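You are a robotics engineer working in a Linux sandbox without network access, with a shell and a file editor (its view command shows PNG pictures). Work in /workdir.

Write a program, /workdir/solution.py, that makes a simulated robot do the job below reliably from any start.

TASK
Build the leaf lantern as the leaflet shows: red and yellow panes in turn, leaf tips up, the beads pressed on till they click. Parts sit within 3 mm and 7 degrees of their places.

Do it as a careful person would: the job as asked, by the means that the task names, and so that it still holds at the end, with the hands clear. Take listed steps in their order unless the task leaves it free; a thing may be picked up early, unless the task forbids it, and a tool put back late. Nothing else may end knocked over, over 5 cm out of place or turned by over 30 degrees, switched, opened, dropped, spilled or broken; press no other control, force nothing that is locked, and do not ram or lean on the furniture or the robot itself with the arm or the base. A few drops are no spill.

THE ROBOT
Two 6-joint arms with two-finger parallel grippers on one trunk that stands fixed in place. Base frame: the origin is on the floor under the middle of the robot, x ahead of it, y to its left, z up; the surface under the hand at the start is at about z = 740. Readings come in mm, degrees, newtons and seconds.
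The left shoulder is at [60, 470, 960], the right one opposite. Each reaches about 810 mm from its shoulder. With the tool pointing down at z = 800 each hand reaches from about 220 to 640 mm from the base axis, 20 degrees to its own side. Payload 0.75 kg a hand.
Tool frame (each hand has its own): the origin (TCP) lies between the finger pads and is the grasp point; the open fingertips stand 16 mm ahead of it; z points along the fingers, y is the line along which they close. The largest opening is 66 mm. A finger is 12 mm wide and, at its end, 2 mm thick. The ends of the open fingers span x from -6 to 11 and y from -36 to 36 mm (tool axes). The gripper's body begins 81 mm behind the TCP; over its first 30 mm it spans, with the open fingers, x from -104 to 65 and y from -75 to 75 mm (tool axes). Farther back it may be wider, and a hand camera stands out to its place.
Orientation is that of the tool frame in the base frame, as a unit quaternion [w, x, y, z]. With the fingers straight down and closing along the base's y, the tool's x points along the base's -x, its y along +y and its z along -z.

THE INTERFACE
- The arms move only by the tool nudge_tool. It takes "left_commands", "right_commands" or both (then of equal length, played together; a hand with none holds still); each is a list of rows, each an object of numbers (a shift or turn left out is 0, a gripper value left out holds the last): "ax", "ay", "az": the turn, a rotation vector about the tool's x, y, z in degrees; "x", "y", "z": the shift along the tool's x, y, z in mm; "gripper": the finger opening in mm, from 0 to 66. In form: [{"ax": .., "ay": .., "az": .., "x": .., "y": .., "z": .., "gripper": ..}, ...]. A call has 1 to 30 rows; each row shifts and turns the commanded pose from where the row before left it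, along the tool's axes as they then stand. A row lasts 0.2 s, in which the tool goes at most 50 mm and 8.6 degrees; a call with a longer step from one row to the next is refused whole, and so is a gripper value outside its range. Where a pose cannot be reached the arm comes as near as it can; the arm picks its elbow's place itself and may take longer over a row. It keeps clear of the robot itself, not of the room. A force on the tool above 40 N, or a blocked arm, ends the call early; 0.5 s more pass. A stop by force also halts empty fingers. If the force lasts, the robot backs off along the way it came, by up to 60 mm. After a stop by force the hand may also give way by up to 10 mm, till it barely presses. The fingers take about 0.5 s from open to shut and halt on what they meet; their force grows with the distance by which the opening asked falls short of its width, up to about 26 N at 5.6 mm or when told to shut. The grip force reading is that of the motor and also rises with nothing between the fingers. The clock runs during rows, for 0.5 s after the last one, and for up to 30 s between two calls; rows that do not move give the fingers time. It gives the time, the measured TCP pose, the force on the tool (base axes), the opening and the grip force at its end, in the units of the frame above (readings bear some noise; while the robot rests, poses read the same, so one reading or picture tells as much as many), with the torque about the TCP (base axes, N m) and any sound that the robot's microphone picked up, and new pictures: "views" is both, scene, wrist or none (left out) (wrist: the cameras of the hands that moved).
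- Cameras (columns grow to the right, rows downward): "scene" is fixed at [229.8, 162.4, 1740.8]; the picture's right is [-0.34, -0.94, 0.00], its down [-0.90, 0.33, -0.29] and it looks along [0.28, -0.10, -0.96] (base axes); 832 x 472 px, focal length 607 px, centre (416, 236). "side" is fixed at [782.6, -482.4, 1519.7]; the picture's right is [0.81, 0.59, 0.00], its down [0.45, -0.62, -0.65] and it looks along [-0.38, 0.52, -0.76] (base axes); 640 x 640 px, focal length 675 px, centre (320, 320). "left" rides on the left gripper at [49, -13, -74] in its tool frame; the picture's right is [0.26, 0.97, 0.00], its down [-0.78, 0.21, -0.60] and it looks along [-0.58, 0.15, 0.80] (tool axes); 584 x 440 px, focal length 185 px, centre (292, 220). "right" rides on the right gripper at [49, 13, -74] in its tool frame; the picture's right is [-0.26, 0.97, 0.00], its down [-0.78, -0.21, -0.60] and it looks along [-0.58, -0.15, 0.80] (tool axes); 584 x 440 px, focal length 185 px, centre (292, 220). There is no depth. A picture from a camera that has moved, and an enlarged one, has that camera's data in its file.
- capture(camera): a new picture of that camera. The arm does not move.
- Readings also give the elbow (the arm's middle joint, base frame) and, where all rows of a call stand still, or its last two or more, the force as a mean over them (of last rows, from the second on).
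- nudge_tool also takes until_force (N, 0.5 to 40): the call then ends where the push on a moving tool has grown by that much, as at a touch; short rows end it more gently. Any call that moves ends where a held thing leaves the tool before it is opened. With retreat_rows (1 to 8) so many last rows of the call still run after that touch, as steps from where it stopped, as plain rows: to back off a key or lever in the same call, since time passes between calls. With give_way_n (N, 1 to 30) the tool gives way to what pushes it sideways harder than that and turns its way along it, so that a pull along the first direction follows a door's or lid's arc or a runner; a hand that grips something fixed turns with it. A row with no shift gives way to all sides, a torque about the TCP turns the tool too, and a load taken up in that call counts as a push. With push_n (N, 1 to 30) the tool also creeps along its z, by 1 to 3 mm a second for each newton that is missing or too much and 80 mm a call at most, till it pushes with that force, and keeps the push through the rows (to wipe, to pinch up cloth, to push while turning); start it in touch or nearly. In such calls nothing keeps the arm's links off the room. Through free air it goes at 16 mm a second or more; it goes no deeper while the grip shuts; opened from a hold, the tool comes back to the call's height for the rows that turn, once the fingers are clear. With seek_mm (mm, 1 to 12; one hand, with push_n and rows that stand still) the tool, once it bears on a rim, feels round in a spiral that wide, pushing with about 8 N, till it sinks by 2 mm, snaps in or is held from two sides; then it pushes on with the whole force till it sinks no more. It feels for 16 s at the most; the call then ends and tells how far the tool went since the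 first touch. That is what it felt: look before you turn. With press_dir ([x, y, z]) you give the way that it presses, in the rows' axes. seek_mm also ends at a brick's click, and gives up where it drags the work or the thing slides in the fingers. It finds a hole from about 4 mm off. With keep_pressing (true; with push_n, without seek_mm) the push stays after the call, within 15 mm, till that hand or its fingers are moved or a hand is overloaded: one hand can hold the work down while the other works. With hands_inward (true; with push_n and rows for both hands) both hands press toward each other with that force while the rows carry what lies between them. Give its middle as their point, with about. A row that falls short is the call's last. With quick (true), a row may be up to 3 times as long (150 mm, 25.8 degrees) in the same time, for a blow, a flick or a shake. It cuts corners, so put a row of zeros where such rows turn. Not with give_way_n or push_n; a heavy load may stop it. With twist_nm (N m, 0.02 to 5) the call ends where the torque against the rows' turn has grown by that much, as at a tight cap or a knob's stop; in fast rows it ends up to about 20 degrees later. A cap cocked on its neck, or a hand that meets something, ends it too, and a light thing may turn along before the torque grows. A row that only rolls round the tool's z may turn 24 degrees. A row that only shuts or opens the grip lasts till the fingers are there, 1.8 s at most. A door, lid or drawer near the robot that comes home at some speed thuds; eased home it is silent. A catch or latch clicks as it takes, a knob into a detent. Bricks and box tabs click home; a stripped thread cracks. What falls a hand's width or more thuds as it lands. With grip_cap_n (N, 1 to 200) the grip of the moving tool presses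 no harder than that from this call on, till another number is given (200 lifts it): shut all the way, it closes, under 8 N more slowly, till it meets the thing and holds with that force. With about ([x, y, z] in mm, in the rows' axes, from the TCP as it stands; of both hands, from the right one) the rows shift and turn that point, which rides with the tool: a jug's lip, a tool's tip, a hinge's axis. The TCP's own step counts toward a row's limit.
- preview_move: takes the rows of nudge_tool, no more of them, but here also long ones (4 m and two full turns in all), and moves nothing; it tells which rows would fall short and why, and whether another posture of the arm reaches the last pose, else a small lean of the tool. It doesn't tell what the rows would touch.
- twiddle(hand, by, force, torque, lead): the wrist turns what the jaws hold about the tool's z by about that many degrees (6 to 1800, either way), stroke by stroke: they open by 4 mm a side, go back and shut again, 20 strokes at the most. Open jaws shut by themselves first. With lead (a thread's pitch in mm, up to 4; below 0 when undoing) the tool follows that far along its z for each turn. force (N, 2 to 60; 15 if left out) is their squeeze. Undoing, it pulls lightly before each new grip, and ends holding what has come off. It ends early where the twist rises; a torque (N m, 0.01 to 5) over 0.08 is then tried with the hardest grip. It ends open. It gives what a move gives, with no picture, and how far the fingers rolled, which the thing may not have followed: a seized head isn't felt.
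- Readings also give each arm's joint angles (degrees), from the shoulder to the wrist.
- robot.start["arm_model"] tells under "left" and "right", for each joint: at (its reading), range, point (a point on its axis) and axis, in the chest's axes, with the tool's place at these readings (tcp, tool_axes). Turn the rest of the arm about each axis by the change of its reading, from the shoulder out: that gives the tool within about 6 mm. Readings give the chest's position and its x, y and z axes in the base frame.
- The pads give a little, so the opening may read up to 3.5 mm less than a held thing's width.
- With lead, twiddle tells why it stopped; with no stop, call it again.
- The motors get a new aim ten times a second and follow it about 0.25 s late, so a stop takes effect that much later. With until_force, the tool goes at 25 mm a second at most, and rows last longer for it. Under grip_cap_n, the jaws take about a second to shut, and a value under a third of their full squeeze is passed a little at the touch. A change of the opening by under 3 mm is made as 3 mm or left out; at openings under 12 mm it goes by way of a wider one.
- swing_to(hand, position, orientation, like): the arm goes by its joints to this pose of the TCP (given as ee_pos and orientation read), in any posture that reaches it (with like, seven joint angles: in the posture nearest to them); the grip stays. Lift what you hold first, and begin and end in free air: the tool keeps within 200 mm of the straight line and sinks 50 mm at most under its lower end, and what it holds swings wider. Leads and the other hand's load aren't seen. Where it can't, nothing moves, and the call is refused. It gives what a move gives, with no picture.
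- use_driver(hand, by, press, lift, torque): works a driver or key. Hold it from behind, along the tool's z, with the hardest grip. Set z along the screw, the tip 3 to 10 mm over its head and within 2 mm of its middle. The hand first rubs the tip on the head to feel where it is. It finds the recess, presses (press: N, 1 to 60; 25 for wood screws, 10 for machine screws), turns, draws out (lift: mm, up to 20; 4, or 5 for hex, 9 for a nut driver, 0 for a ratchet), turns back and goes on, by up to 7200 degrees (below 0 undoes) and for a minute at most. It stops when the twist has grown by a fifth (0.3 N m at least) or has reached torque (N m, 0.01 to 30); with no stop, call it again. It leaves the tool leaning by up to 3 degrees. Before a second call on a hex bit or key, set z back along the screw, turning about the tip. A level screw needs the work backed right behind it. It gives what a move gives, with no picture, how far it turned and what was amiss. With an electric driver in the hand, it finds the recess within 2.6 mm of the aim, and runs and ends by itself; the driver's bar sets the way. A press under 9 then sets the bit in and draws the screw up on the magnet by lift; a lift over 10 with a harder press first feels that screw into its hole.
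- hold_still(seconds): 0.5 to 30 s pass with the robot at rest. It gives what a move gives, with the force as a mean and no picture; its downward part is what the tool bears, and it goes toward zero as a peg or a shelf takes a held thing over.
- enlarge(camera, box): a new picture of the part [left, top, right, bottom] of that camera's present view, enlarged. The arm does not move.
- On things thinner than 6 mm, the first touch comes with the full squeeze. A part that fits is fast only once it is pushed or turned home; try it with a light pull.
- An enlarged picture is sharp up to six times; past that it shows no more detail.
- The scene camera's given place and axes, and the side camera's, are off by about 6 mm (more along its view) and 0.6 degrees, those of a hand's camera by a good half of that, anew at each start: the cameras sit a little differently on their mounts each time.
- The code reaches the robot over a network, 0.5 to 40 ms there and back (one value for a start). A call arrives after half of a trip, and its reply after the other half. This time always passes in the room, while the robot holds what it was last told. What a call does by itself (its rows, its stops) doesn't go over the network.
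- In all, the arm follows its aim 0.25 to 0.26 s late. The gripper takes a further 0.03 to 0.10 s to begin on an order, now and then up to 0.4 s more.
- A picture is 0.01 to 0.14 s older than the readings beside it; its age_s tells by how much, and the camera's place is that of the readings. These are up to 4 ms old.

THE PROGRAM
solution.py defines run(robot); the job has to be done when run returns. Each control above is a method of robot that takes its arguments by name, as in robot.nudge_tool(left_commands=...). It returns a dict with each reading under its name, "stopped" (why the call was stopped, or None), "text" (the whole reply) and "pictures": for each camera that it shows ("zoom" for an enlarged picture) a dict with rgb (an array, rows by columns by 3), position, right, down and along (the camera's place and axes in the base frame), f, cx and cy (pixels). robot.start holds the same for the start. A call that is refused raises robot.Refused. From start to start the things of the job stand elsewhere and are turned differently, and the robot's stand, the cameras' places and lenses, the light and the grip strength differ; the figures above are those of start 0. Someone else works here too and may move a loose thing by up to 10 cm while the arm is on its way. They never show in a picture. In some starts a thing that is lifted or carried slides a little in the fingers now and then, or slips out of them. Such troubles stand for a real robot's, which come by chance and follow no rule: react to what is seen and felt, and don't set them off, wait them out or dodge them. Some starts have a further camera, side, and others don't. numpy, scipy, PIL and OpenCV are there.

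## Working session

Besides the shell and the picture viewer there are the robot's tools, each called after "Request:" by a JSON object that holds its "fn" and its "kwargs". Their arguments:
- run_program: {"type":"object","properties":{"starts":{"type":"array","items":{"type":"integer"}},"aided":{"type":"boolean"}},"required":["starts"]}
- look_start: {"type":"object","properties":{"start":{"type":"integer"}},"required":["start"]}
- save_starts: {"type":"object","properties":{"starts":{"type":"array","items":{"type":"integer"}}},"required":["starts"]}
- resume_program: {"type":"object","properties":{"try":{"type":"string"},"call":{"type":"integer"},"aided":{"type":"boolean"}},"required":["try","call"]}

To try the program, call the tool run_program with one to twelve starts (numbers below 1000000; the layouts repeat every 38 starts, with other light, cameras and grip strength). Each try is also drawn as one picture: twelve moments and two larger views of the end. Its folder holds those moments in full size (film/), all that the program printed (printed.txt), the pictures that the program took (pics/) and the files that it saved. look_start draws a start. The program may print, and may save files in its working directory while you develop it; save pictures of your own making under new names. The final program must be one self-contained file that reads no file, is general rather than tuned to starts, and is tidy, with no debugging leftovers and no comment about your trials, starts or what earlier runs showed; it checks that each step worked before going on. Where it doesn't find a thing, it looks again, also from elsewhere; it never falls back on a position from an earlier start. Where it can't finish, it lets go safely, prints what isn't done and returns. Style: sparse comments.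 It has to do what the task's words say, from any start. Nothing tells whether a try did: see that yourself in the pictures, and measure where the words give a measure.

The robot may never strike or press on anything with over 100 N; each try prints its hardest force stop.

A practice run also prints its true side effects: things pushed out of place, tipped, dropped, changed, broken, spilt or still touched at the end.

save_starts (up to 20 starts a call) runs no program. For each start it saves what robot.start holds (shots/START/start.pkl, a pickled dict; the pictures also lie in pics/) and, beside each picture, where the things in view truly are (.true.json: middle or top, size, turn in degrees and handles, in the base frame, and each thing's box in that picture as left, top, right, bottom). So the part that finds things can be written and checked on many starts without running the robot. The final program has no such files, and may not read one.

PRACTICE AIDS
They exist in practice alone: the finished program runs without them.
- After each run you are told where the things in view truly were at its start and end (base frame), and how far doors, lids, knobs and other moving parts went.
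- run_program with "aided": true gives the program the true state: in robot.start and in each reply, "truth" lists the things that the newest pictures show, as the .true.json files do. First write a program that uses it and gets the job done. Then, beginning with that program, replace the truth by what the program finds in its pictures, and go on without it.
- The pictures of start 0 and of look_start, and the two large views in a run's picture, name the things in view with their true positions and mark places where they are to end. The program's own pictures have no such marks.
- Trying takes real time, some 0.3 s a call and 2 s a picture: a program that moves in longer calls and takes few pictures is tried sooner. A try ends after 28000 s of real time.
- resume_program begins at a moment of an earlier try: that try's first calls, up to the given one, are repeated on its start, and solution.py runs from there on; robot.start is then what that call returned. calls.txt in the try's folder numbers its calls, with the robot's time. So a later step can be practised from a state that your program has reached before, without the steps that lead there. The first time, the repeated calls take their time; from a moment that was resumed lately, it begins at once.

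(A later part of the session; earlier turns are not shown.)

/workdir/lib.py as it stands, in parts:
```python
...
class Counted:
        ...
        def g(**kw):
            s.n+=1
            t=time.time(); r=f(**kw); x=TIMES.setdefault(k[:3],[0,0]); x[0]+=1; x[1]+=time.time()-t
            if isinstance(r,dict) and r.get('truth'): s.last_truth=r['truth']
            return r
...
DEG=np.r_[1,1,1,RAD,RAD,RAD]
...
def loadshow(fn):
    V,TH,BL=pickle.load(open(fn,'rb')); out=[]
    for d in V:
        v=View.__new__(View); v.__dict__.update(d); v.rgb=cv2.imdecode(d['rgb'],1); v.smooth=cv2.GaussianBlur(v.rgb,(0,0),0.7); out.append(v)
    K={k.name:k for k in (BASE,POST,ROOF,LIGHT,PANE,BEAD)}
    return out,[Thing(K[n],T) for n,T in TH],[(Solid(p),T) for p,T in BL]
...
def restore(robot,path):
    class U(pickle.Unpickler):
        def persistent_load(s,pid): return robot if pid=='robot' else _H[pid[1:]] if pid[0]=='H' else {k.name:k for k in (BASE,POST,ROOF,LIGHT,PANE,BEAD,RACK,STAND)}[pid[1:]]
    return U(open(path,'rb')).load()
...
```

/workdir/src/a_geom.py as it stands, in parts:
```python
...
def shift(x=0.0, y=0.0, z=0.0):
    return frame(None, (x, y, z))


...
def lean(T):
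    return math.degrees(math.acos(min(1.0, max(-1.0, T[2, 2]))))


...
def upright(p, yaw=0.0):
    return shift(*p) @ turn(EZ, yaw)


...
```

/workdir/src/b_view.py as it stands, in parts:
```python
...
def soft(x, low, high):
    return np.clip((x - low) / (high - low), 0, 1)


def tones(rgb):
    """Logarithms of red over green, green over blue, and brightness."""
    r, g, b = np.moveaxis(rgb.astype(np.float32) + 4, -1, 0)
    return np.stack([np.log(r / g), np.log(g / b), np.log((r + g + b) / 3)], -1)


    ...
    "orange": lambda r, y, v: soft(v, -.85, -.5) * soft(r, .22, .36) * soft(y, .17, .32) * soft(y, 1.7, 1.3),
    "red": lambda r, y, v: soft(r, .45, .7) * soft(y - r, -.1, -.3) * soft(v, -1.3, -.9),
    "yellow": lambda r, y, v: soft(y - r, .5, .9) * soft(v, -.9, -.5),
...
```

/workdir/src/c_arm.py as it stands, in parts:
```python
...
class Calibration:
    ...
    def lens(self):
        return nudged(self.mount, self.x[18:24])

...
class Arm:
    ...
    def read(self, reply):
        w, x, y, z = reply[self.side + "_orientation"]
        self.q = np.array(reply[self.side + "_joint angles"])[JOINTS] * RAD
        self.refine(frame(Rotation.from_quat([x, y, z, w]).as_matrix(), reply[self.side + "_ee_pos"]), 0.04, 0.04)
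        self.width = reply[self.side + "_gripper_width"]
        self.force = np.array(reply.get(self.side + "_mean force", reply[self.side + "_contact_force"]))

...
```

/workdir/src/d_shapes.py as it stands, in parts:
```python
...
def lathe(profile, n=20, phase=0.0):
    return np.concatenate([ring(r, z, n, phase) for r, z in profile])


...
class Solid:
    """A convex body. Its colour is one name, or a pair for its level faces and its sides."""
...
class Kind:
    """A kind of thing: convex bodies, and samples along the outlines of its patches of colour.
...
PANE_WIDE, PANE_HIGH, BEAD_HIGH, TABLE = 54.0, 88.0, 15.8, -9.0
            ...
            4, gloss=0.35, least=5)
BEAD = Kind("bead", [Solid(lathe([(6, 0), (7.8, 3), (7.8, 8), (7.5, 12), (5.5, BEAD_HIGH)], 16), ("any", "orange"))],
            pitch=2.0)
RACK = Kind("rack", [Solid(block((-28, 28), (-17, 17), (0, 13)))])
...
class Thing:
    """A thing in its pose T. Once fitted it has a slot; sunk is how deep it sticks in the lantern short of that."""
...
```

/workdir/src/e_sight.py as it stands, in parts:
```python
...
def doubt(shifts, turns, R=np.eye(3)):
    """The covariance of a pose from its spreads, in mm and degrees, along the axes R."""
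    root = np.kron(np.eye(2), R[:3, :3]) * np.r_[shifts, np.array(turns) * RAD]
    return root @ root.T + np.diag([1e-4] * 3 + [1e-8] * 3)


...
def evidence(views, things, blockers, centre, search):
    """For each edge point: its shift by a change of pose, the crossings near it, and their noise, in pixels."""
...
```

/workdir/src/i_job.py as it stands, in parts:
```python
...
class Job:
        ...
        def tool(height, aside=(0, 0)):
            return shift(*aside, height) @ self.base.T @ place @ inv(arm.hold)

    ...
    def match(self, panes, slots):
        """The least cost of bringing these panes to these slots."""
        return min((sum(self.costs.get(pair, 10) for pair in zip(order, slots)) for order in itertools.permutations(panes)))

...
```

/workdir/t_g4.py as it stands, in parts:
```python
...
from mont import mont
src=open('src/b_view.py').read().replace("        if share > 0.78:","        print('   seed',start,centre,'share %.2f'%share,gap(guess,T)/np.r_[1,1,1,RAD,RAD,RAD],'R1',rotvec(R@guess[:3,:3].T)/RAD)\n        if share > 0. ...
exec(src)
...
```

```bash
cd /workdir; awk '/^bead /{f=1} f' runs/024_start49/log.txt | cut -c1-200 | head -40; echo; awk '/^bead /{f=1} f' runs/024_start53/log.txt | cut -c1-200 | head -70
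```

```text
bead 5 from [325.18 -59.62  -0.  ] 2.2 [('take', 'l', ((0, 0, 7.9), 0, 15), 0), ('fit', 'l', ((0, 0, 7.9), 0, 15), 0)]
  examine [325.18 -59.63   7.9 ] 0 0.54 0.49
    #149
bead 5 from [325.18 -59.63   0.  ] 2.2 [('take', 'l', ((0, 0, 7.9), 0, 15), 0), ('fit', 'l', ((0, 0, 7.9), 0, 15), 0)]
  locate bead [-0.03  0.11  0.02  0.04 -0.3   1.32] 0.48 196 True
    #150
  locate bead [ 0.05  0.1   0.01  0.14 -0.13 -0.39] 0.37 196 False
    #151
  grip left 14.1 0.38 [ 0.14  0.16 -0.12  0.16 -0.2   0.29]
  hold bead [-3.51  0.22 -6.74  0.09  1.98 -0.19] 0.23 0.23 66 2
    #152
Stopped: the hands have no way to fit a bead.
  !! stopped in row 5 (left hand): the force on the tool changed by as much as was asked; the commanded pose now lies on the row's line, as far along as the tool got stopped in row 5 (left hand): the 
   T end base 483,89/-90/0 | pa@0 r54 z29 t0 | pa@119 r53 z29 t0 | pa@180 r53 z29 t0 | pa@240 r54 z29 t0 | pa@300 r54 z29 t0 | pa@60 r53 z29 t0 | po@150 r61 z16 t0 | po@210 r62 z16 t0 | po@270 r62 z16
checkpoint 636 end cpu 97 {'swi': (3, 1.5), 'nud': (371, 2.03), 'cap': (139, 0.66), 'enl': (123, 0.56)}

bead 5 from [ 315.85 -150.16   -0.  ] 2.9 [('take', 'l', ((0, 0, 7.9), 0, 30), 0), ('fit', 'l', ((0, 0, 7.9), 0, 30), 0)]
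  examine [ 316.57 -149.87    7.9 ] 0 0.58 0.5
    #156
bead 5 from [ 316.57 -149.87    0.  ] 2.9 [('take', 'l', ((0, 0, 7.9), 0, 30), 0), ('fit', 'l', ((0, 0, 7.9), 0, 30), 0)]
  locate bead [-0.57  0.05  0.   -0.13 -0.25  1.07] 0.55 188 False
    #157
  locate bead [-0.54  0.12  0.   -0.01 -0.11  0.6 ] 0.53 180 False
    #158
  grip left 14.5 0.37 [-0.27  0.21 -0.04 -0.02 -0.35  0.12]
  hold bead [-4.28 -0.17 -0.78  0.16 25.35 -0.46] 0.34 0.34 73 2
    #159
bead 5 from [ 313.17 -145.66   14.1 ] 14.0 [('rest', 'l', ((0, 0, 7.9), 0, 30), 1), ('take', 'l', ((0, 0, 7.9), 0, 60), 0), ('fit', 'l', ((0, 0, 7.9), 0, 60), 0)]
  hold bead [ 4.56  0.51 -6.71 -0.11 -1.29 -0.09] 0.57 0.57 65 2
    #160
bead 5 from [507.05 -34.58   0.  ] 4.9 [('take', 'l', ((0, 0, 7.9), 0, 45), 0), ('fit', 'l', ((0, 0, 7.9), 0, 45), 0)]
  examine [507.29 -34.79   7.9 ] 0 0.5 0.43
    #161
bead 5 from [507.29 -34.79   0.  ] 4.8 [('take', 'l', ((0, 0, 7.9), 0, 45), 0), ('fit', 'l', ((0, 0, 7.9), 0, 45), 0)]
  locate bead [-0.23 -0.43  0.03 -0.01 -0.26  0.03] 0.56 180 False
    #162
  locate bead [-0.67  0.21 -0.03 -0.03 -0.24  0.24] 0.56 180 False
    #163
  grip left 14.5 0.86 [-0.48 -0.4   0.55  0.6  -0.23  0.07]
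  hold bead [-1.15  0.27 -1.04  0.07  0.43 -0.23] 0.43 0.42 83 2
    #164
bead 5 from [507.01 -34.6   17.27] 2.9 [('fit', 'l', ((0, 0, 7.9), 0, 45), 1)]
  lantern [-0.79 -0.23 -0.03  0.   -0.    0.12] 0.39 130 False
    #165
  hold bead [-0.55  0.24  0.75  0.09 -0.66 -0.24] 0.8 0.8 80 2
    #166
   T  base 529,225/-88/0 | pa@1 r54 z29 t0 | pa@121 r54 z29 t0 | pa@182 r53 z29 t0 | pa@242 r54 z29 t0 | pa@301 r54 z29 t0 | pa@62 r55 z29 t0 | po@152 r62 z16 t0 | po@212 r62 z16 t0 | po@272 r62 z16 t
  lantern [ 0.22 -0.04  0.05  0.   -0.    0.02] 0.51 95 False
    #167
  hold bead [-0.26  0.15  0.39  0.05  0.05 -0.16] 0.84 0.85 78 2
    #168
   T  base 529,225/-88/0 | pa@1 r54 z29 t0 | pa@121 r54 z29 t0 | pa@182 r53 z29 t0 | pa@242 r54 z29 t0 | pa@301 r54 z29 t0 | pa@62 r55 z29 t0 | po@152 r62 z16 t0 | po@212 r62 z16 t0 | po@272 r62 z16 t
  hover [-0.14 -0.16 10.89 -0.25  0.23 -0.1 ] 0.93
  probe [ 1.1   0.53  0.96 -0.09 -0.12 -0.16] [ 3.1 -1.3  5.9]
  lantern [ 0.64  0.31  0.06 -0.    0.   -0.03] 0.54 64 False
    #169
  hold bead [-0.05  0.07  0.16  0.01  0.17 -0.03] 0.64 0.65 79 2
    #170
   T  base 529,225/-88/0 | pa@1 r54 z29 t0 | pa@121 r54 z29 t0 | pa@182 r53 z29 t0 | pa@242 r54 z29 t0 | pa@302 r54 z29 t0 | pa@62 r55 z29 t0 | po@152 r61 z16 t0 | po@212 r62 z16 t0 | po@272 r62 z16 t
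  seen [ 1.21  0.31  1.01 -0.19 -0.09 -0.14]
  press 1 [0.78 0.14 0.92] [ 0.56 -0.63  3.57] []
  press 3 [0.24 0.28 0.6 ] [ 0.57 -0.17  7.4 ] []
  press 5 [0.56 0.67 0.3 ] [ 2.83 -2.75 13.78] []
  press 8 [0.15 0.38 0.28] [ 0.71  0.18 13.83] []
  !! None heard: snap
  press 11 [-0.72  0.59 -0.65] [ 4.71 -2.34 16.03] ['heard: snap']
  home [-0.69  0.6  -0.65  0.14 -0.22 -0.15] [ 4.71 -2.34 16.03] 0
   T  base 529,225/-88/0 | pa@1 r54 z29 t0 | pa@121 r54 z29 t0 | pa@182 r53 z29 t0 | pa@242 r54 z29 t0 | pa@302 r54 z29 t0 | pa@62 r55 z29 t0 | po@152 r62 z16 t0 | po@212 r62 z16 t0 | po@272 r62 z16 t
checkpoint 752 bead 5 cpu 121 {'swi': (2, 0.46), 'nud': (442, 2.34), 'cap': (166, 0.71), 'enl': (142, 0.6)}
bead 0 from [479.37 -69.69   0.  ] 5.0 [('take', 'l', ((0, 0, 7.9), 0, 45), 0), ('fit', 'l', ((0, 0, 7.9), 0, 45), 0)]
  TROUBLE the left hand finds no way there
   T  base 529,225/-88/0 | pa@1 r54 z29 t0 | pa@121 r54 z29 t0 | pa@182 r53 z29 t0 | pa@242 r54 z29 t0 | pa@302 r54 z29 t0 | pa@62 r55 z29 t0 | po@152 r62 z16 t0 | po@212 r62 z16 t0 | po@272 r62 z16 t
checkpoint 752 trouble cpu 125 {'swi': (2, 0.46), 'nud': (442, 2.34), 'cap': (166, 0.71), 'enl': (142, 0.6)}
bead 0 from [479.37 -69.69   0.  ] 5.0 [('take', 'l', ((0, 0, 7.9), 0, 45), 0), ('fit', 'l', ((0, 0, 7.9), 0, 45), 0)]
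  TROUBLE the left hand finds no way there
   T  base 529,225/-88/0 | pa@1 r54 z29 t0 | pa@121 r54 z29 t0 | pa@182 r53 z29 t0 | pa@242 r54 z29 t0 | pa@302 r54 z29 t0 | pa@62 r55 z29 t0 | po@152 r62 z16 t0 | po@212 r62 z16 t0 | po@272 r62 z16 t
checkpoint 752 trouble cpu 126 {'swi': (2, 0.46), 'nud': (442, 2.34), 'cap': (166, 0.71), 'enl': (142, 0.6)}
bead 0 from [479.37 -69.69   0.  ] 5.0 [('take', 'l', ((0, 0, 7.9), 0, 45), 0), ('fit', 'l', ((0, 0, 7.9), 0, 45), 0)]
  TROUBLE the left hand finds no way there
   T  base 529,225/-88/0 | pa@1 r54 z29 t0 | pa@121 r54 z29 t0 | pa@182 r53 z29 t0 | pa@242 r54 z29 t0 | pa@302 r54 z29 t0 | pa@62 r55 z29 t0 | po@152 r62 z16 t0 | po@212 r62 z16 t0 | po@272 r62 z16 t
checkpoint 752 trouble cpu 127 {'swi': (2, 0.46), 'nud': (442, 2.34), 'cap': (166, 0.71), 'enl': (142, 0.6)}
bead 0 from [479.37 -69.69   0.  ] 5.0 [('take', 'l', ((0, 0, 7.9), 0, 45), 0), ('fit', 'l', ((0, 0, 7.9), 0, 45), 0)]
  TROUBLE the left hand finds no way there
   T  base 529,225/-88/0 | pa@1 r54 z29 t0 | pa@121 r54 z29 t0 | pa@182 r53 z29 t0 | pa@242 r54 z29 t0 | pa@302 r54 z29 t0 | pa@62 r55 z29 t0 | po@152 r62 z16 t0 | po@212 r62 z16 t0 | po@272 r62 z16 t
checkpoint 752 trouble cpu 128 {'swi': (2, 0.46), 'nud': (442, 2.34), 'cap': (166, 0.71), 'enl': (142, 0.6)}
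bead 0 from [479.37 -69.69   0.  ] 5.0 [('take', 'l', ((0, 0, 7.9), 0, 45), 0), ('fit', 'l', ((0, 0, 7.9), 0, 45), 0)]
```

```bash
cd /workdir; cat mont.py; ls runs/024_start49/show | tail -5; grep -n -A14 '^bead 2 from \[ 567.63' runs/024_start46/log.txt | grep '#'; python3 mont.py 3 runs/024_start49/show/15[0-2]*.jpg runs/024_start53/show/159*.jpg runs/024_start53/show/160*.jpg runs/024_start53/show/164*.jpg
```

```text
import sys
from PIL import Image
def mont(files,out,cols=3,w=584,h=440):
    im=Image.new('RGB',(w*cols,h*((len(files)+cols-1)//cols)))
    for i,f in enumerate(files):
        a=(Image.open(f) if isinstance(f,str) else Image.fromarray(f)).convert('RGB'); s=min(w/a.width,h/a.height)
        im.paste(a.resize((int(a.width*s),int(a.height*s)),Image.LANCZOS),((i%cols)*w,(i//cols)*h))
    im.save(out)
if __name__=='__main__':
    mont(sys.argv[2:],'pics/m.png',int(sys.argv[1]))
150_locate_bead.pkl
151_locate_bead.jpg
151_locate_bead.pkl
152_hold_bead.jpg
152_hold_bead.pkl
796-    #227
798-    #228
801-    #229
804-    #230
806-    #231
```

View /workdir/pics/m.png

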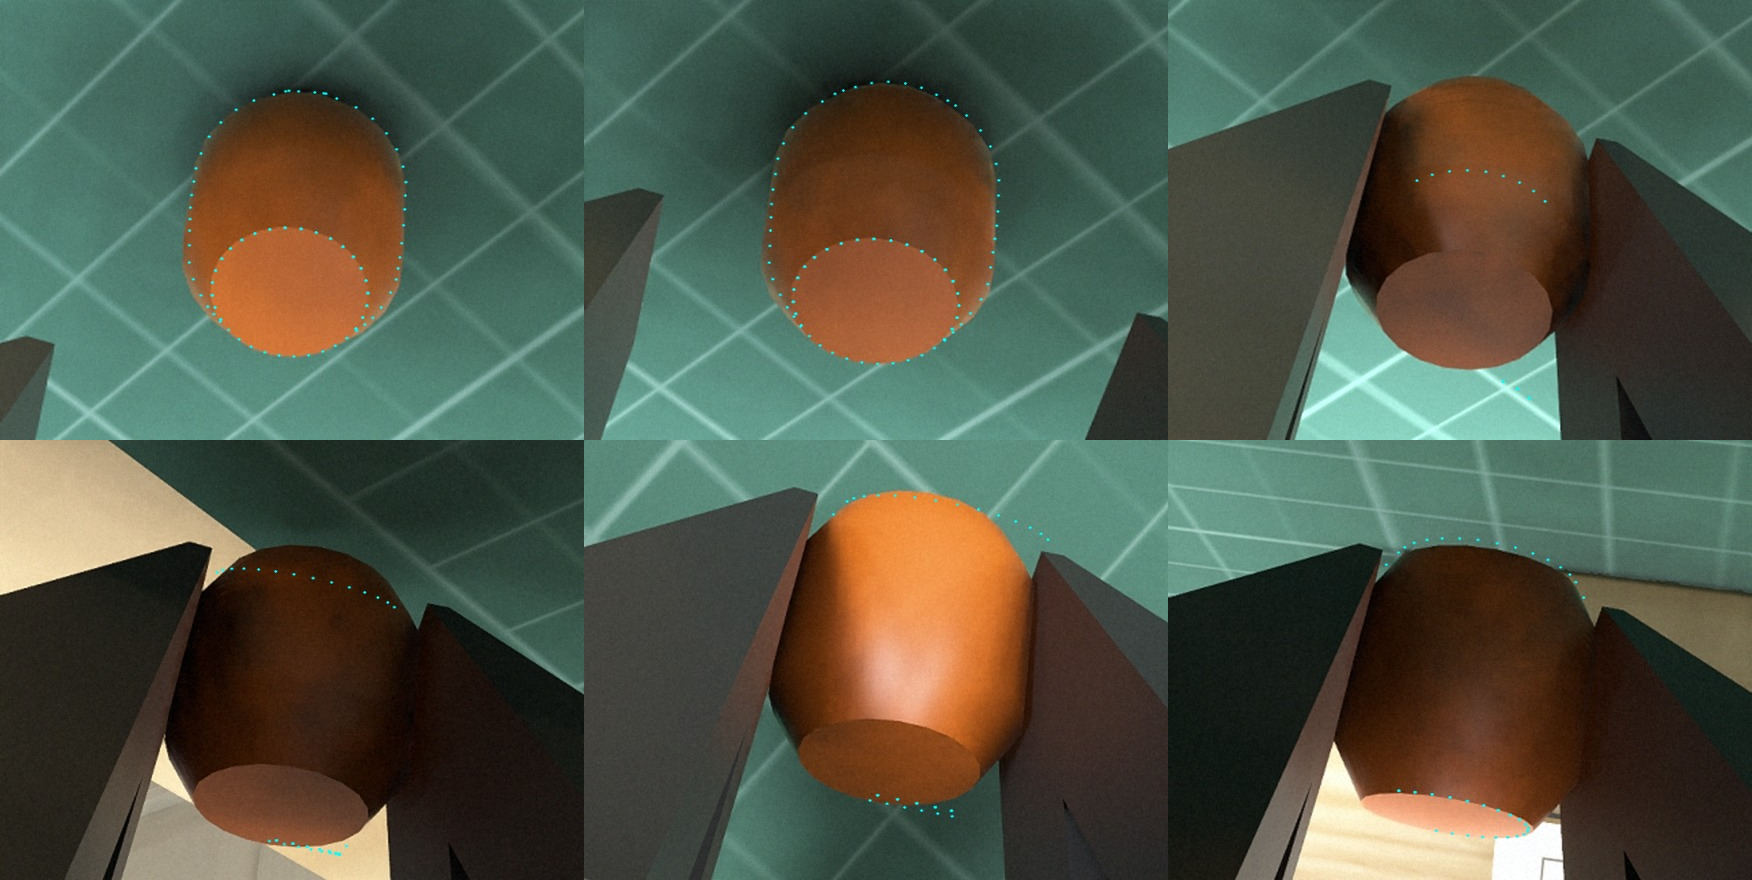

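```bash
cd /workdir; cat > t16.py <<'E'
from lib import *
import glob
fs=sorted(glob.glob('runs/024_start*/show/*_hold_bead.pkl'))
print(len(fs))
for f in ['runs/024_start49/show/152_hold_bead.pkl','runs/024_start53/show/159_hold_bead.pkl','runs/024_start53/show/164_hold_bead.pkl','runs/024_start53/show/160_hold_bead.pkl']:
    V,TH,BL=loadshow(f); v=V[-1]
    print(f,v.tone,v.rgb.shape)
    for u,w in ((300,110),(300,160),(300,220),(300,280),(300,330),(220,200),(380,200),(100,300),(500,300),(300,40)):
        c=v.smooth[w-3:w+4,u-3:u+4].reshape(-1,3).mean(0); print('  ',u,w,c.round(),tones(c)-v.tone)
E
python3 t16.py; python3 mont.py 3 runs/024_start46/show/22[89]*hold*.jpg runs/024_start46/show/23*hold*.jpg
```

```text
134
runs/024_start49/show/152_hold_bead.pkl [-0.01 -0.03  5.19] (440, 584, 3)
   300 110 [119.  68.  27.] [ 0.55  0.85 -0.87]
   300 160 [129.  76.  40.] [ 0.51  0.62 -0.74]
   300 220 [118.  73.  48.] [ 0.47  0.42 -0.77]
   300 280 [105.  70.  52.] [ 0.4   0.3  -0.81]
   300 330 [112.  76.  59.] [ 0.37  0.26 -0.73]
   220 200 [46. 20.  3.] [ 0.73  1.21 -1.88]
   380 200 [102.  64.  39.] [ 0.45  0.48 -0.91]
   100 300 [68. 70. 60.] [-0.02  0.18 -0.94]
   500 300 [48. 39. 34.] [ 0.18  0.15 -1.4 ]
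   300 40 [57. 86. 74.] [-0.37  0.17 -0.86]
runs/024_start53/show/159_hold_bead.pkl [-0.01 -0.01  4.51] (440, 584, 3)
   300 110 [43. 21.  6.] [ 0.63  0.9  -1.2 ]
   300 160 [64. 30.  8.] [ 0.71  1.04 -0.87]
   300 220 [70. 38. 18.] [ 0.58  0.65 -0.69]
   300 280 [54. 32. 20.] [ 0.48  0.41 -0.84]
   300 330 [78. 49. 34.] [ 0.44  0.35 -0.46]
   220 200 [21.  7.  2.] [ 0.84  0.63 -1.87]
   380 200 [44. 23.  7.] [ 0.57  0.87 -1.15]
   100 300 [39. 35. 28.] [ 0.1   0.21 -0.88]
   500 300 [26. 17. 13.] [ 0.36  0.24 -1.38]
   300 40 [32. 47. 39.] [-0.33  0.18 -0.74]
runs/024_start53/show/164_hold_bead.pkl [ 0.01 -0.    4.52] (440, 584, 3)
   300 110 [51. 27.  8.] [ 0.57  0.98 -1.04]
   300 160 [53. 27.  7.] [ 0.59  1.02 -1.01]
   300 220 [65. 38. 19.] [ 0.5   0.6  -0.72]
   300 280 [100.  61.  42.] [ 0.46  0.34 -0.25]
   300 330 [124.  71.  46.] [ 0.53  0.41 -0.09]
   220 200 [33. 14.  3.] [ 0.75  0.98 -1.5 ]
   380 200 [58. 35. 16.] [ 0.47  0.65 -0.82]
   100 300 [17. 24. 19.] [-0.3   0.19 -1.33]
   500 300 [38. 26. 20.] [ 0.34  0.21 -1.05]
   300 40 [ 85. 126. 111.] [-0.38  0.13  0.19]
runs/024_start53/show/160_hold_bead.pkl [-0.02 -0.01  4.78] (440, 584, 3)
   300 110 [240. 141.  60.] [0.54 0.83 0.24]
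   300 160 [237. 141.  71.] [0.53 0.66 0.26]
   300 220 [237. 174. 147.] [0.32 0.18 0.47]
   300 280 [160.  91.  53.] [ 0.56  0.52 -0.12]
   300 330 [119.  61.  22.] [ 0.66  0.93 -0.51]
   220 200 [79. 37.  9.] [ 0.72  1.14 -0.96]
   380 200 [232. 135.  67.] [0.55 0.67 0.22]
   100 300 [63. 64. 60.] [-0.    0.07 -0.59]
   500 300 [61. 44. 39.] [ 0.32  0.12 -0.83]
   300 40 [ 92. 140. 125.] [-0.39  0.12  0.03]
```

View /workdir/pics/m.png

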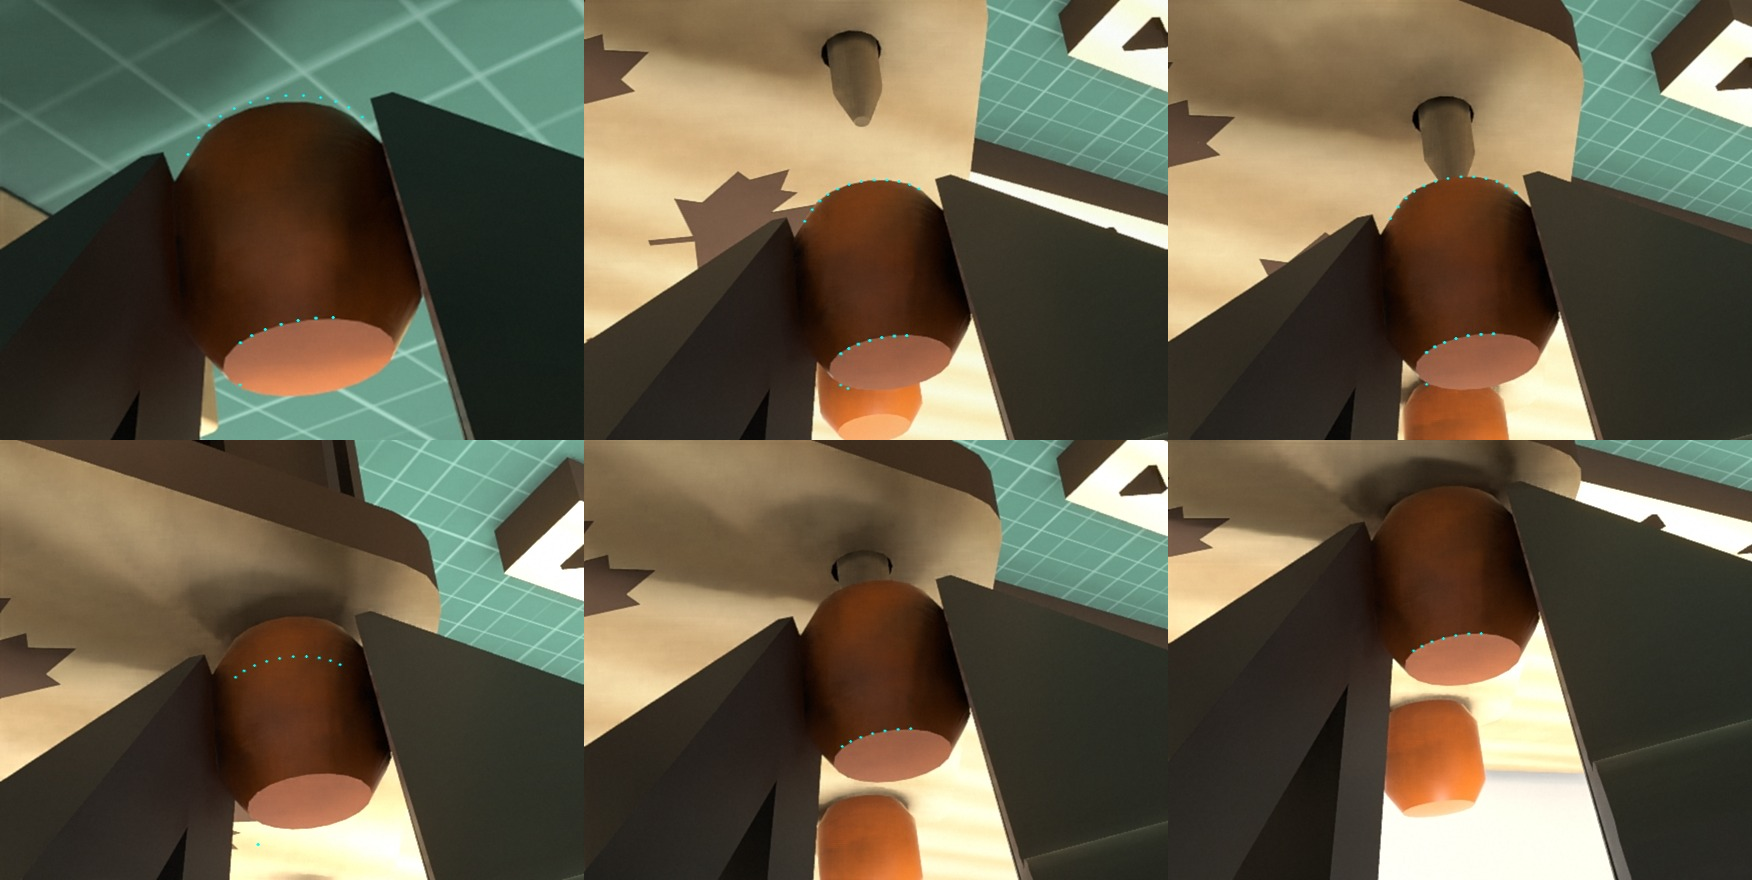

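```bash
cd /workdir; cat > t17.py <<'E'
from lib import *
import glob
TINTS['bead']=lambda r,y,v: soft(v,-2.2,-1.6)*soft(r,.22,.36)*soft(y,.12,.25)*soft(y,1.9,1.5)
fs=sorted(glob.glob('runs/024_start*/show/*_examine_bead.pkl'))[::2]+sorted(glob.glob('runs/024_start*/show/*_locate_bead.pkl'))[::5]
S=[loadshow(f) for f in fs]
S=[(V[-2:] if 'exam' in f else V[-1:],TH) for f,(V,TH,BL) in zip(fs,S) if lean(TH[0].T)<5 and (abs(TH[0].T[2,3])<0.3)]
print(len(S))
def score(p):
    r0,z1,r1,z2,r2,r3,h=p
    K=Kind('bead',[Solid(lathe([(r0,0),(r1,z1),(r2,z2),(r3,h)],16),('bead','bead'))],pitch=2.0)
    tot=[]
    for V,TH in S:
        T=upright((*TH[0].T[:2,3],0))
        f=fit([Thing(K,T)],V,[],T,doubt((.7,.7,.1),(0,0,0)),rounds=2)
        # residual
        th=Thing(K,f.T); J,place,worth,noise=evidence(V,[th],[],f.T[:3,3],doubt((.1,.1,.1),(0,0,0)))
        tot.append((worth/(1+(place/noise[:,None])**2)).max(1).mean())
    return np.mean(tot)
p=np.array([6,3,7.8,12,7.7,5.5,15.8]); best=score(p); print(best)
for step in (0.4,0.2,0.1):
    for it in range(2):
        for i in range(7):
            for d in (step,-step):
                for k in range(4):
                    q=p.copy(); q[i]+=d; s=score(q)
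                    if s>best: best,p=s,q
                    else: break
        print(step,best,p,flush=True)
E
time python3 t17.py
```

```text
25
0.6190675686414768
0.4 0.6565211219042871 [ 6.   3.   7.8 12.4  7.7  5.5 15.8]
0.4 0.6565211219042871 [ 6.   3.   7.8 12.4  7.7  5.5 15.8]
0.2 0.6739800037866659 [ 5.8  3.   7.8 12.4  7.9  5.5 15.8]
0.2 0.6984628517272481 [ 5.8  3.2  7.8 12.2  7.9  5.5 15.8]
0.1 0.6988599083117191 [ 5.8  3.2  7.8 12.2  7.9  5.5 15.7]
0.1 0.7149855107678459 [ 6.   3.   7.8 12.   7.9  5.4 15.7]
real	0m42.244s
user	1m19.626s
sys	0m1.646s
```

```bash
cd /workdir; grep -h -A12 '"name": "bead' shots/0/pics/*scene*.true.json | head -30 | tr -d '\n '; echo; python3 - <<'E'
src=open('t17.py').read().split('p=np.array')[0]
exec(src)
for p in ([6,3,7.8,12,7.5,5.5,15.8],[6,3,7.8,12,7.9,5.4,15.7],[5.6,3.2,8,12.8,8,5.6,16],[6,3,8,12,8,5.5,16],[6,3,8,13,8,6,16],[6,2.5,8,12,8,5.5,16],[6,3,7.9,12,7.9,5.5,15.8],[6.4,2.4,8,12,8,5.6,16],[6.4,2.4,7.9,12,7.9,5.5,15.8]): print(p,round(score(np.array(p)),3))
E
```

```text
25
[6, 3, 7.8, 12, 7.5, 5.5, 15.8] 0.54
[6, 3, 7.8, 12, 7.9, 5.4, 15.7] 0.715
[5.6, 3.2, 8, 12.8, 8, 5.6, 16] 0.458
[6, 3, 8, 12, 8, 5.5, 16] 0.539
[6, 3, 8, 13, 8, 6, 16] 0.347
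[6, 2.5, 8, 12, 8, 5.5, 16] 0.491
[6, 3, 7.9, 12, 7.9, 5.5, 15.8] 0.683
[6.4, 2.4, 8, 12, 8, 5.6, 16] 0.413
[6.4, 2.4, 7.9, 12, 7.9, 5.5, 15.8] 0.565
```

```bash
cd /workdir; cp -r src src_bak2; python3 - <<'E'
import re
s=open('src/d_shapes.py').read()
s=s.replace('''BEAD = Kind("bead", [Solid(lathe([(6, 0), (7.8, 3), (7.8, 8), (7.5, 12), (5.5, BEAD_HIGH)], 16), ("any", "orange"))],
            pitch=2.0)''','''BEAD = Kind("bead", [Solid(lathe([(6, 0), (7.85, 3), (7.85, 12), (5.45, BEAD_HIGH)], 16), ("any", "rust"))], pitch=2.0)''')
open('src/d_shapes.py','w').write(s)
s=open('src/b_view.py').read()
s=s.replace('''    "red": lambda''','''    "rust": lambda r, y, v: soft(v, -2.2, -1.6) * soft(r, .22, .36) * soft(y, .12, .25) * soft(y, 1.9, 1.5),
    "red": lambda''')
open('src/b_view.py','w').write(s)
E
cat > t18.py <<'E'
from lib import *
import glob,re
rng=np.random.default_rng(0)
tot=collections.Counter()
for run in sorted(glob.glob('runs/024_start*')):
    job=restore(None,sorted(glob.glob(run+'/ck_*.pkl'))[-1])
    L=open(run+'/log.txt').read().split('\n'); tilt={}
    for l in L:
        m=re.match(r"bead .*?\('(\w+)', '(\w)', \(\(0, 0, 7.9\), 0, (-?\d+)\)",l)
        if m: cur=(m[2],int(m[3]))
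        m=re.match(r'    #(\d+)',l)
        if m and 'cur' in globals(): tilt[int(m[1])]=cur
    for f in sorted(glob.glob(run+'/show/*_hold_bead.pkl')):
        n=int(os.path.basename(f)[:3]); side,t=tilt[n]; arm=job.arms[side=='r']
        V,TH,BL=loadshow(f); tool=V[0].T@inv(arm.cal.lens()); g=[g for g in HANDLING[BEAD].grasps if g.name[2]==t][0]
        pad=tool@shift(2,0,8); out=[]
        for k in range(4):
            d=np.zeros(3) if k==0 else rng.normal(size=3)*(2.5,0,2.5)
            th=Thing(BEAD,tool@shift(*d)@inv(g.pose))
            found,wide=(fit([th],V,[],pad,doubt(*sp,tool)) for sp in (((1.2,.5,1.2),(.7,2,1)),((5,.5,5),(1,10,2))))
            r=wide if wide.share>found.share+0.06 else found
            T=r.T@inv(pad)@th.T; e=gap(inv(g.pose)@shift(z=7.9),inv(tool)@T@shift(z=7.9))/DEG
            out.append((e,r.share,r.count))
        dev=max(np.linalg.norm(o[0][:3]-out[0][0][:3]) for o in out)
        tot['n']+=1; tot['bad']+=dev>1
        print(run[-2:],n,side,t,out[0][0][[0,1,2,4]],round(out[0][1],2),out[0][2],'dev',round(dev,1),[round(o[1],2) for o in out[1:]] if dev>1 else '')
print(tot)
E
python3 t18.py | awk 'NR%2==0 || /\[0\./' | cut -c1-120
```

```text
38 168 r 60 [-0.88  0.15  1.32  0.26] 0.81 55 dev 1.1 [0.82, 0.82, 0.86]
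38 170 r 60 [-0.65  0.24  1.4  -0.22] 0.95 55 dev 1.0 [0.95, 0.96, 0.95]
38 172 r 60 [ 1.09  0.21  2.43 -0.09] 0.92 58 dev 1.1 [0.9, 0.91, 0.94]
38 174 r 60 [0.93 0.36 2.59 0.32] 0.92 59 dev 0.6 
38 178 r 60 [0.96 0.34 2.5  0.14] 0.93 56 dev 2.0 [0.92, 0.9, 0.92]
38 180 r 60 [0.84 0.32 2.56 0.26] 0.92 58 dev 2.0 [0.92, 0.91, 0.92]
38 182 r 60 [0.82 0.36 2.75 0.26] 0.94 59 dev 1.4 [0.93, 0.94, 0.94]
38 184 r 60 [1.09 0.27 2.3  0.08] 0.9 58 dev 1.7 [0.89, 0.9, 0.9]
38 186 r 60 [1.   0.35 2.3  0.33] 0.92 56 dev 1.4 [0.79, 0.87, 0.93]
38 190 r 30 [-0.9   0.15 -0.33 -0.96] 0.72 94 dev 1.5 [0.73, 0.66, 0.7]
38 192 r 30 [-0.78  0.17 -0.29 -0.93] 0.72 95 dev 1.3 [0.72, 0.68, 0.67]
38 194 r 30 [-0.86  0.16 -0.34 -0.97] 0.72 97 dev 1.1 [0.73, 0.72, 0.69]
38 196 r 30 [-0.75  0.02 -0.38 -0.87] 0.73 97 dev 0.8 
38 201 r 0 [ 0.1   0.15 -0.4   0.21] 0.52 114 dev 0.8 
38 205 l 15 [-0.4   0.03  0.27 -0.88] 0.6 87 dev 3.9 [0.47, 0.57, 0.59]
38 207 l 15 [ 0.52 -0.11  1.6  -1.43] 0.66 88 dev 6.4 [0.54, 0.56, 0.45]
38 209 l 15 [ 0.31 -0.15  1.56 -1.61] 0.64 89 dev 3.1 [0.62, 0.54, 0.64]
38 211 l 15 [ 0.69 -0.11  1.42 -1.09] 0.69 88 dev 3.4 [0.7, 0.56, 0.64]
38 217 r 30 [ 0.95  0.13  0.   -0.27] 0.7 114 dev 1.2 [0.71, 0.72, 0.71]
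38 219 r 30 [ 0.95  0.09 -0.03 -0.39] 0.71 114 dev 1.2 [0.72, 0.67, 0.72]
38 221 r 30 [ 0.97  0.18 -0.05 -0.27] 0.69 115 dev 0.9 
38 226 r 0 [ 0.25  0.14 -0.62  0.1 ] 0.55 119 dev 1.1 [0.55, 0.56, 0.55]
38 230 l 0 [-0.3   0.13 -0.42  0.26] 0.6 94 dev 1.2 [0.6, 0.61, 0.6]
38 232 l 0 [-0.35  0.1  -0.33  0.18] 0.61 94 dev 0.7 
38 236 l 0 [-0.4   0.   -0.37  0.19] 0.6 94 dev 0.8 
38 240 l 0 [-0.68 -0.05 -5.46 -1.83] 0.57 69 dev 1.2 [0.57, 0.55, 0.52]
46 174 r 45 [-2.69 -0.44 -0.32 -2.09] 0.62 68 dev 0.9 
46 179 l 45 [-1.76 -0.28  0.33 -0.63] 0.69 89 dev 0.8 
46 183 l 45 [-1.01 -0.44 -0.12 -0.26] 0.63 88 dev 1.4 [0.64, 0.65, 0.64]
46 189 r 30 [-1.28 -0.5  -0.95 -0.43] 0.77 47 dev 3.3 [0.78, 0.76, 0.74]
46 191 r 30 [-0.96 -0.52 -0.87 -0.19] 0.78 49 dev 2.7 [0.74, 0.77, 0.77]
46 193 r 30 [-1.15 -0.58 -0.98 -0.32] 0.81 48 dev 2.4 [0.81, 0.78, 0.79]
46 195 r 30 [-1.05 -0.55 -1.03 -0.  ] 0.79 48 dev 2.0 [0.75, 0.78, 0.78]
46 197 r 30 [-1.15 -0.68 -1.03 -0.45] 0.8 50 dev 1.1 [0.79, 0.79, 0.8]
46 199 r 30 [-1.21 -0.55 -0.98 -0.32] 0.8 48 dev 2.3 [0.8, 0.8, 0.79]
46 201 r 30 [-1.22 -0.59 -1.01 -0.36] 0.79 50 dev 5.1 [0.8, 0.8, 0.77]
46 203 r 30 [-1.14 -0.61 -1.01 -0.3 ] 0.81 48 dev 3.0 [0.81, 0.81, 0.78]
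46 205 r 30 [-1.21 -0.59 -1.02 -0.33] 0.81 48 dev 2.7 [0.81, 0.75, 0.8]
46 207 r 30 [-1.13 -0.6  -1.02 -0.27] 0.81 48 dev 1.7 [0.79, 0.8, 0.8]
46 209 r 30 [-1.46 -0.57 -1.08 -0.39] 0.73 47 dev 1.7 [0.73, 0.73, 0.72]
46 211 r 30 [-1.1  -0.56 -1.06 -0.01] 0.76 50 dev 1.3 [0.75, 0.78, 0.78]
46 217 r 45 [-1.06 -0.44  0.35 -0.44] 0.66 76 dev 6.7 [0.69, 0.68, 0.65]
46 219 r 45 [-0.88 -0.43  0.41 -0.1 ] 0.73 75 dev 6.7 [0.79, 0.78, 0.68]
46 221 r 45 [-0.81 -0.37  0.34 -0.19] 0.75 74 dev 6.3 [0.78, 0.67, 0.8]
46 223 r 45 [-0.84 -0.44  0.34 -0.2 ] 0.76 78 dev 1.8 [0.77, 0.76, 0.78]
46 229 r 30 [-1.97 -0.31 -0.84 -1.12] 0.63 58 dev 2.6 [0.62, 0.69, 0.63]
46 231 r 30 [-1.84 -0.4  -0.84 -1.21] 0.77 56 dev 1.5 [0.75, 0.74, 0.75]
46 233 r 30 [-1.78 -0.38 -0.85 -1.21] 0.77 56 dev 2.2 [0.74, 0.76, 0.75]
46 235 r 30 [-1.82 -0.4  -0.82 -0.93] 0.78 56 dev 1.6 [0.75, 0.78, 0.78]
46 237 r 30 [-2.35 -0.35 -0.78 -1.2 ] 0.62 61 dev 3.6 [0.61, 0.6, 0.6]
46 239 r 30 [-1.72 -0.37 -0.88 -0.91] 0.75 56 dev 2.1 [0.72, 0.7, 0.74]
46 241 r 30 [-1.79 -0.37 -0.81 -0.94] 0.72 55 dev 3.4 [0.69, 0.66, 0.64]
46 243 r 30 [-1.78 -0.33 -0.85 -0.81] 0.72 57 dev 2.6 [0.67, 0.66, 0.68]
46 245 r 30 [-1.84 -0.35 -0.82 -0.98] 0.74 56 dev 2.7 [0.72, 0.74, 0.65]
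46 247 r 30 [-1.71 -0.17 -1.35  0.93] 0.7 63 dev 1.4 [0.69, 0.7, 0.69]
49 152 l 15 [-1.26 -0.03 -0.34 -1.17] 0.54 68 dev 1.7 [0.53, 0.5, 0.5]
53 159 l 30 [-1.67  0.46 -0.52 -1.17] 0.72 76 dev 1.9 [0.67, 0.72, 0.72]
53 160 l 30 [-1.46  0.51 -0.65 -1.02] 0.74 75 dev 1.9 [0.73, 0.67, 0.74]
53 164 l 45 [-1.43  0.52  0.33 -0.65] 0.66 83 dev 1.5 [0.66, 0.69, 0.66]
53 166 l 45 [-1.37  0.47  0.26 -0.68] 0.72 86 dev 1.4 [0.73, 0.73, 0.72]
53 168 l 45 [-1.45  0.55  0.3  -0.7 ] 0.78 81 dev 1.9 [0.76, 0.8, 0.79]
53 170 l 45 [-1.28  0.47  0.1  -0.76] 0.75 81 dev 0.7 
83 152 l 15 [-2.39  0.49 -1.29 -1.43] 0.61 91 dev 1.0 [0.61, 0.57, 0.61]
83 154 l 15 [-2.45  0.51 -1.26 -1.61] 0.67 93 dev 1.2 [0.64, 0.66, 0.66]
83 156 l 15 [-2.46  0.49 -1.2  -1.68] 0.66 93 dev 1.6 [0.63, 0.66, 0.61]
83 158 l 15 [-2.32  0.45 -1.31 -1.28] 0.6 93 dev 1.4 [0.6, 0.57, 0.58]
83 164 l 15 [-1.6   0.48 -0.76 -1.01] 0.66 97 dev 1.4 [0.61, 0.66, 0.63]
83 166 l 15 [-1.69  0.47 -0.77 -1.35] 0.67 97 dev 2.0 [0.62, 0.64, 0.67]
83 168 l 15 [-1.52  0.43 -0.82 -1.03] 0.64 99 dev 0.9 
83 173 r 0 [0.39 0.46 0.88 0.05] 0.51 98 dev 1.6 [0.52, 0.5, 0.51]
83 180 l 15 [-0.61  0.48 -0.15 -1.22] 0.57 103 dev 1.4 [0.55, 0.56, 0.56]
83 182 l 15 [-0.58  0.5  -0.01 -1.05] 0.65 105 dev 1.3 [0.65, 0.64, 0.66]
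83 186 l 15 [-0.44  0.51 -0.18 -0.94] 0.64 103 dev 1.4 [0.63, 0.61, 0.62]
83 190 l 15 [-0.43  0.48 -0.23 -1.08] 0.65 103 dev 1.7 [0.64, 0.65, 0.62]
83 195 r 30 [-1.89  0.65  0.43 -1.2 ] 0.68 71 dev 1.7 [0.69, 0.64, 0.67]
83 197 r 30 [-1.87  0.58  0.54 -1.11] 0.75 71 dev 0.5 
83 199 r 30 [-1.87  0.79  0.65 -0.98] 0.74 72 dev 1.7 [0.75, 0.73, 0.76]
83 201 r 30 [-1.76  0.58  0.51 -0.71] 0.72 70 dev 1.9 [0.7, 0.71, 0.73]
83 207 r 60 [ 0.15  0.33 -0.07 -0.19] 0.93 50 dev 0.8 
83 209 r 60 [ 0.13  0.28 -0.11 -0.22] 0.98 50 dev 2.6 [0.92, 0.98, 0.98]
83 211 r 60 [ 0.16  0.35 -0.14 -0.21] 0.99 51 dev 1.0 
83 215 r 60 [ 0.15  0.41 -0.06 -0.01] 0.98 52 dev 0.8 
83 219 r 60 [ 0.2   0.27 -0.11 -0.27] 0.93 50 dev 3.2 [0.83, 0.83, 0.92]
83 221 r 60 [0.19 0.29 0.03 0.68] 0.88 50 dev 1.0 
83 223 r 60 [ 0.21  0.35 -0.05  0.19] 0.96 49 dev 0.4 
83 227 r 60 [ 0.23  0.35 -0.21 -0.48] 0.95 50 dev 0.8 
83 230 r 135 [ 0.04  0.65 -0.08  0.8 ] 0.61 107 dev 2.2 [0.61, 0.61, 0.57]
83 231 r 135 [-0.55  0.55  0.49 -1.16] 0.45 104 dev 0.8 
83 235 l -45 [-0.15  0.32  0.18 -0.42] 0.42 128 dev 1.3 [0.41, 0.42, 0.43]
83 237 l -45 [-0.27  0.51  0.56  1.42] 0.66 131 dev 1.6 [0.67, 0.61, 0.65]
83 239 l -45 [-0.2   0.35  0.47  1.35] 0.67 128 dev 1.1 [0.67, 0.67, 0.67]
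83 241 l -45 [-0.15  0.35  0.32  1.13] 0.63 128 dev 0.7 
85 144 l 15 [ 0.16 -0.35  0.38 -0.16] 0.6 87 dev 3.4 [0.6, 0.52, 0.6]
85 146 l 15 [ 0.27 -0.41  0.36 -0.19] 0.67 80 dev 2.2 [0.66, 0.64, 0.67]
85 148 l 15 [ 0.21 -0.35  0.37 -0.4 ] 0.65 83 dev 2.6 [0.65, 0.64, 0.61]
85 150 l 15 [ 0.3  -0.37  0.28 -0.01] 0.61 85 dev 3.2 [0.56, 0.6, 0.55]
85 154 r 15 [ 0.31 -0.05  0.4  -0.4 ] 0.64 89 dev 2.2 [0.6, 0.63, 0.62]
85 156 r 15 [ 0.39 -0.11  0.26 -0.5 ] 0.73 89 dev 2.4 [0.72, 0.68, 0.71]
85 158 r 15 [ 0.37 -0.1   0.27 -0.57] 0.74 89 dev 1.7 [0.71, 0.73, 0.74]
85 160 r 15 [ 0.42 -0.1   0.31 -0.23] 0.71 89 dev 2.3 [0.67, 0.7, 0.72]
85 166 l 30 [-0.53 -0.37 -0.21  0.3 ] 0.84 49 dev 0.1 
85 168 l 30 [-0.54 -0.32 -0.28  0.21] 0.82 51 dev 1.0 [0.81, 0.81, 0.82]
85 170 l 30 [-0.52 -0.32 -0.16  0.26] 0.7 49 dev 0.7 
85 177 r 0 [ 0.37 -0.    0.18 -0.04] 0.57 103 dev 1.5 [0.57, 0.57, 0.57]
85 179 r 0 [ 0.37  0.04  0.12 -0.22] 0.62 103 dev 1.0 [0.63, 0.61, 0.62]
85 181 r 0 [ 0.48 -0.04  0.09  0.25] 0.59 106 dev 1.7 [0.59, 0.56, 0.58]
85 184 r 15 [-1.41 -0.02 -0.67 -0.94] 0.49 86 dev 2.2 [0.5, 0.5, 0.48]
85 186 r 15 [-1.2  -0.15 -0.67 -0.96] 0.71 85 dev 1.1 [0.74, 0.72, 0.68]
85 188 r 15 [-1.22 -0.11 -0.64 -1.25] 0.72 82 dev 4.1 [0.68, 0.66, 0.68]
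85 190 r 15 [-1.13 -0.05 -0.82 -0.68] 0.75 82 dev 0.4 
85 194 r 30 [-0.09 -0.21  0.06 -0.7 ] 0.7 84 dev 1.8 [0.7, 0.68, 0.65]
85 196 r 30 [ 0.01 -0.24  0.08 -0.67] 0.75 83 dev 0.8 
85 198 r 30 [ 0.1  -0.28  0.   -0.69] 0.76 85 dev 1.4 [0.76, 0.72, 0.73]
85 200 r 30 [ 0.12 -0.19 -0.03 -0.6 ] 0.74 85 dev 1.6 [0.7, 0.74, 0.69]
```

```bash
cd /workdir; grep -n -v '^    #' runs/024_start53/log.txt | grep -v cand | cut -c1-150 | head -40; grep -o 'base [0-9,/-]*' runs/024_start53/log.txt | uniq -c; cat runs/024_start53/printed.txt; ls runs/024_start53 | head -40
```

```text
26:checkpoint 39 survey cpu 11 {'swi': (2, 0.46), 'nud': (21, 2.57), 'cap': (16, 1.18)}
27:tea light 0 from [322.24 125.28   0.  ] 0.3 [('take', 'l', ((0, 0, 13), 0, 0), 0), ('fit', 'l', ((0, 0, 13), 0, 0), 0)]
28:  locate tea light [ 0.44 -0.37  0.15 -0.25 -0.46  0.28] 0.96 96 True
30:  locate tea light [ 0.19  0.02  0.12 -0.11 -0.38 -0.2 ] 0.91 96 True
32:  grip left 36.2 0.98 [-0.42  0.62 -0.19  0.06  0.06 -0.05]
33:  hold tea light [-0.11  0.52 -0.63  0.03  0.2   0.03] 0.56 0.57 68 2
35:tea light 0 from [322.73 124.67  15.2 ] 0.6 [('fit', 'l', ((0, 0, 13), 0, 0), 1)]
36:  lantern [-0.1   0.15  0.   -0.   -0.    0.11] 0.05 96 True
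38:  TROUBLE the base is not where it was
39:   T  base 530,225/-88/0
40:checkpoint 56 trouble cpu 12 {'swi': (2, 0.46), 'nud': (30, 2.49), 'cap': (20, 1.16), 'enl': (4, 0.56)}
43:  search base ['bead']
44:   T  base 530,225/-88/0
46:tea light 0 from [277.76 440.47 246.73] 0.6 [('fit', 'l', ((0, 0, 13), 0, 0), 1)]
47:  lantern [ 0.36  0.22  0.04  0.    0.   -0.19] 0.93 99 True
49:  hold tea light [ 0.01 -0.06 -0.26 -0.04  0.04 -0.05] 0.76 0.75 67 2
51:   T  base 530,225/-88/0
52:  lantern [ 0.06 -0.04  0.01  0.    0.    0.01] 0.92 94 True
54:  hold tea light [ 0.02 -0.04 -0.09 -0.02  0.14 -0.02] 0.77 0.78 69 2
56:   T  base 530,225/-88/0
57:  hover [0.06 0.47 7.46 0.08 0.15 0.08] 1.06
58:  probe [-0.72  0.24  0.4  -0.19 -0.25  0.03] [ 3.5 -1.6  1.6]
59:  lantern [-0.28  0.17  0.04  0.    0.   -0.02] 0.92 93 True
61:  hold tea light [ 0.03  0.02 -0.07  0.03  0.11 -0.04] 0.81 0.81 68 2
63:   T  base 530,225/-88/0
64:  seen [-0.76  0.18  0.71 -0.14 -0.11  0.1 ]
65:  home [ 0.04  0.33 -0.44  0.07  0.06 -0.26] [-4.5  1.9  1.9] 0
66:  watch [0. 0. 0. 0. 0. 0.] 0.0 0
67:  check [0. 0. 0. 0. 0. 0.] 0.0 0.0 0
68:   T  base 529,225/-88/0
69:  watch [0. 0. 0. 0. 0. 0.] 0.0 0
70:  check [0. 0. 0. 0. 0. 0.] 0.0 0.0 0
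71:   T  base 529,225/-88/0
72:  watch [-0.36  0.32  0.11  0.    0.   -0.05] 0.87 43
73:  check [ 0.67  0.06 -0.6   0.14 -0.26 -0.34] 0.99 0.98 45
74:   T  base 529,225/-88/0
76:checkpoint 87 tea light 0 cpu 15 {'swi': (2, 0.46), 'nud': (46, 2.52), 'cap': (29, 1.03), 'enl': (10, 0.56)}
77:post 5 from [560.15 480.23   1.  ] 0.6 [('take', 'l', ((0, 0, 85), 30, 15), 0), ('fit', 'l', ((0, 0, 85), 30, 15), 0)]
78:  locate post [ 0.57  0.16  0.05 -0.03  0.09 -2.73] 0.72 214 True
80:  locate post [ 0.08 -0.01  0.04 -0.01  0.02 -0.94] 0.68 214 True
      1 base 466
      1 base 
      1 base 530,225/-88/0
      1 base 234
      1 base 530
      1 base 
      4 base 530,225/-88/0
     91 base 529,225/-88/0
Stopped: the left hand finds no way there.
While clearing the hands, the left hand finds no way there.
While clearing the hands, the left hand finds no way there.
Not fitted: 5 x bead.
calls.txt
ck_0039.pkl
ck_0056.pkl
ck_0087.pkl
ck_0128.pkl
ck_0164.pkl
ck_0198.pkl
ck_0234.pkl
ck_0269.pkl
ck_0301.pkl
ck_0344.pkl
ck_0391.pkl
ck_0454.pkl
ck_0522.pkl
ck_0565.pkl
ck_0622.pkl
ck_0668.pkl
ck_0752.pkl
film
film.png
log.txt
moves.pkl
pics
printed.txt
show
solution.py
```

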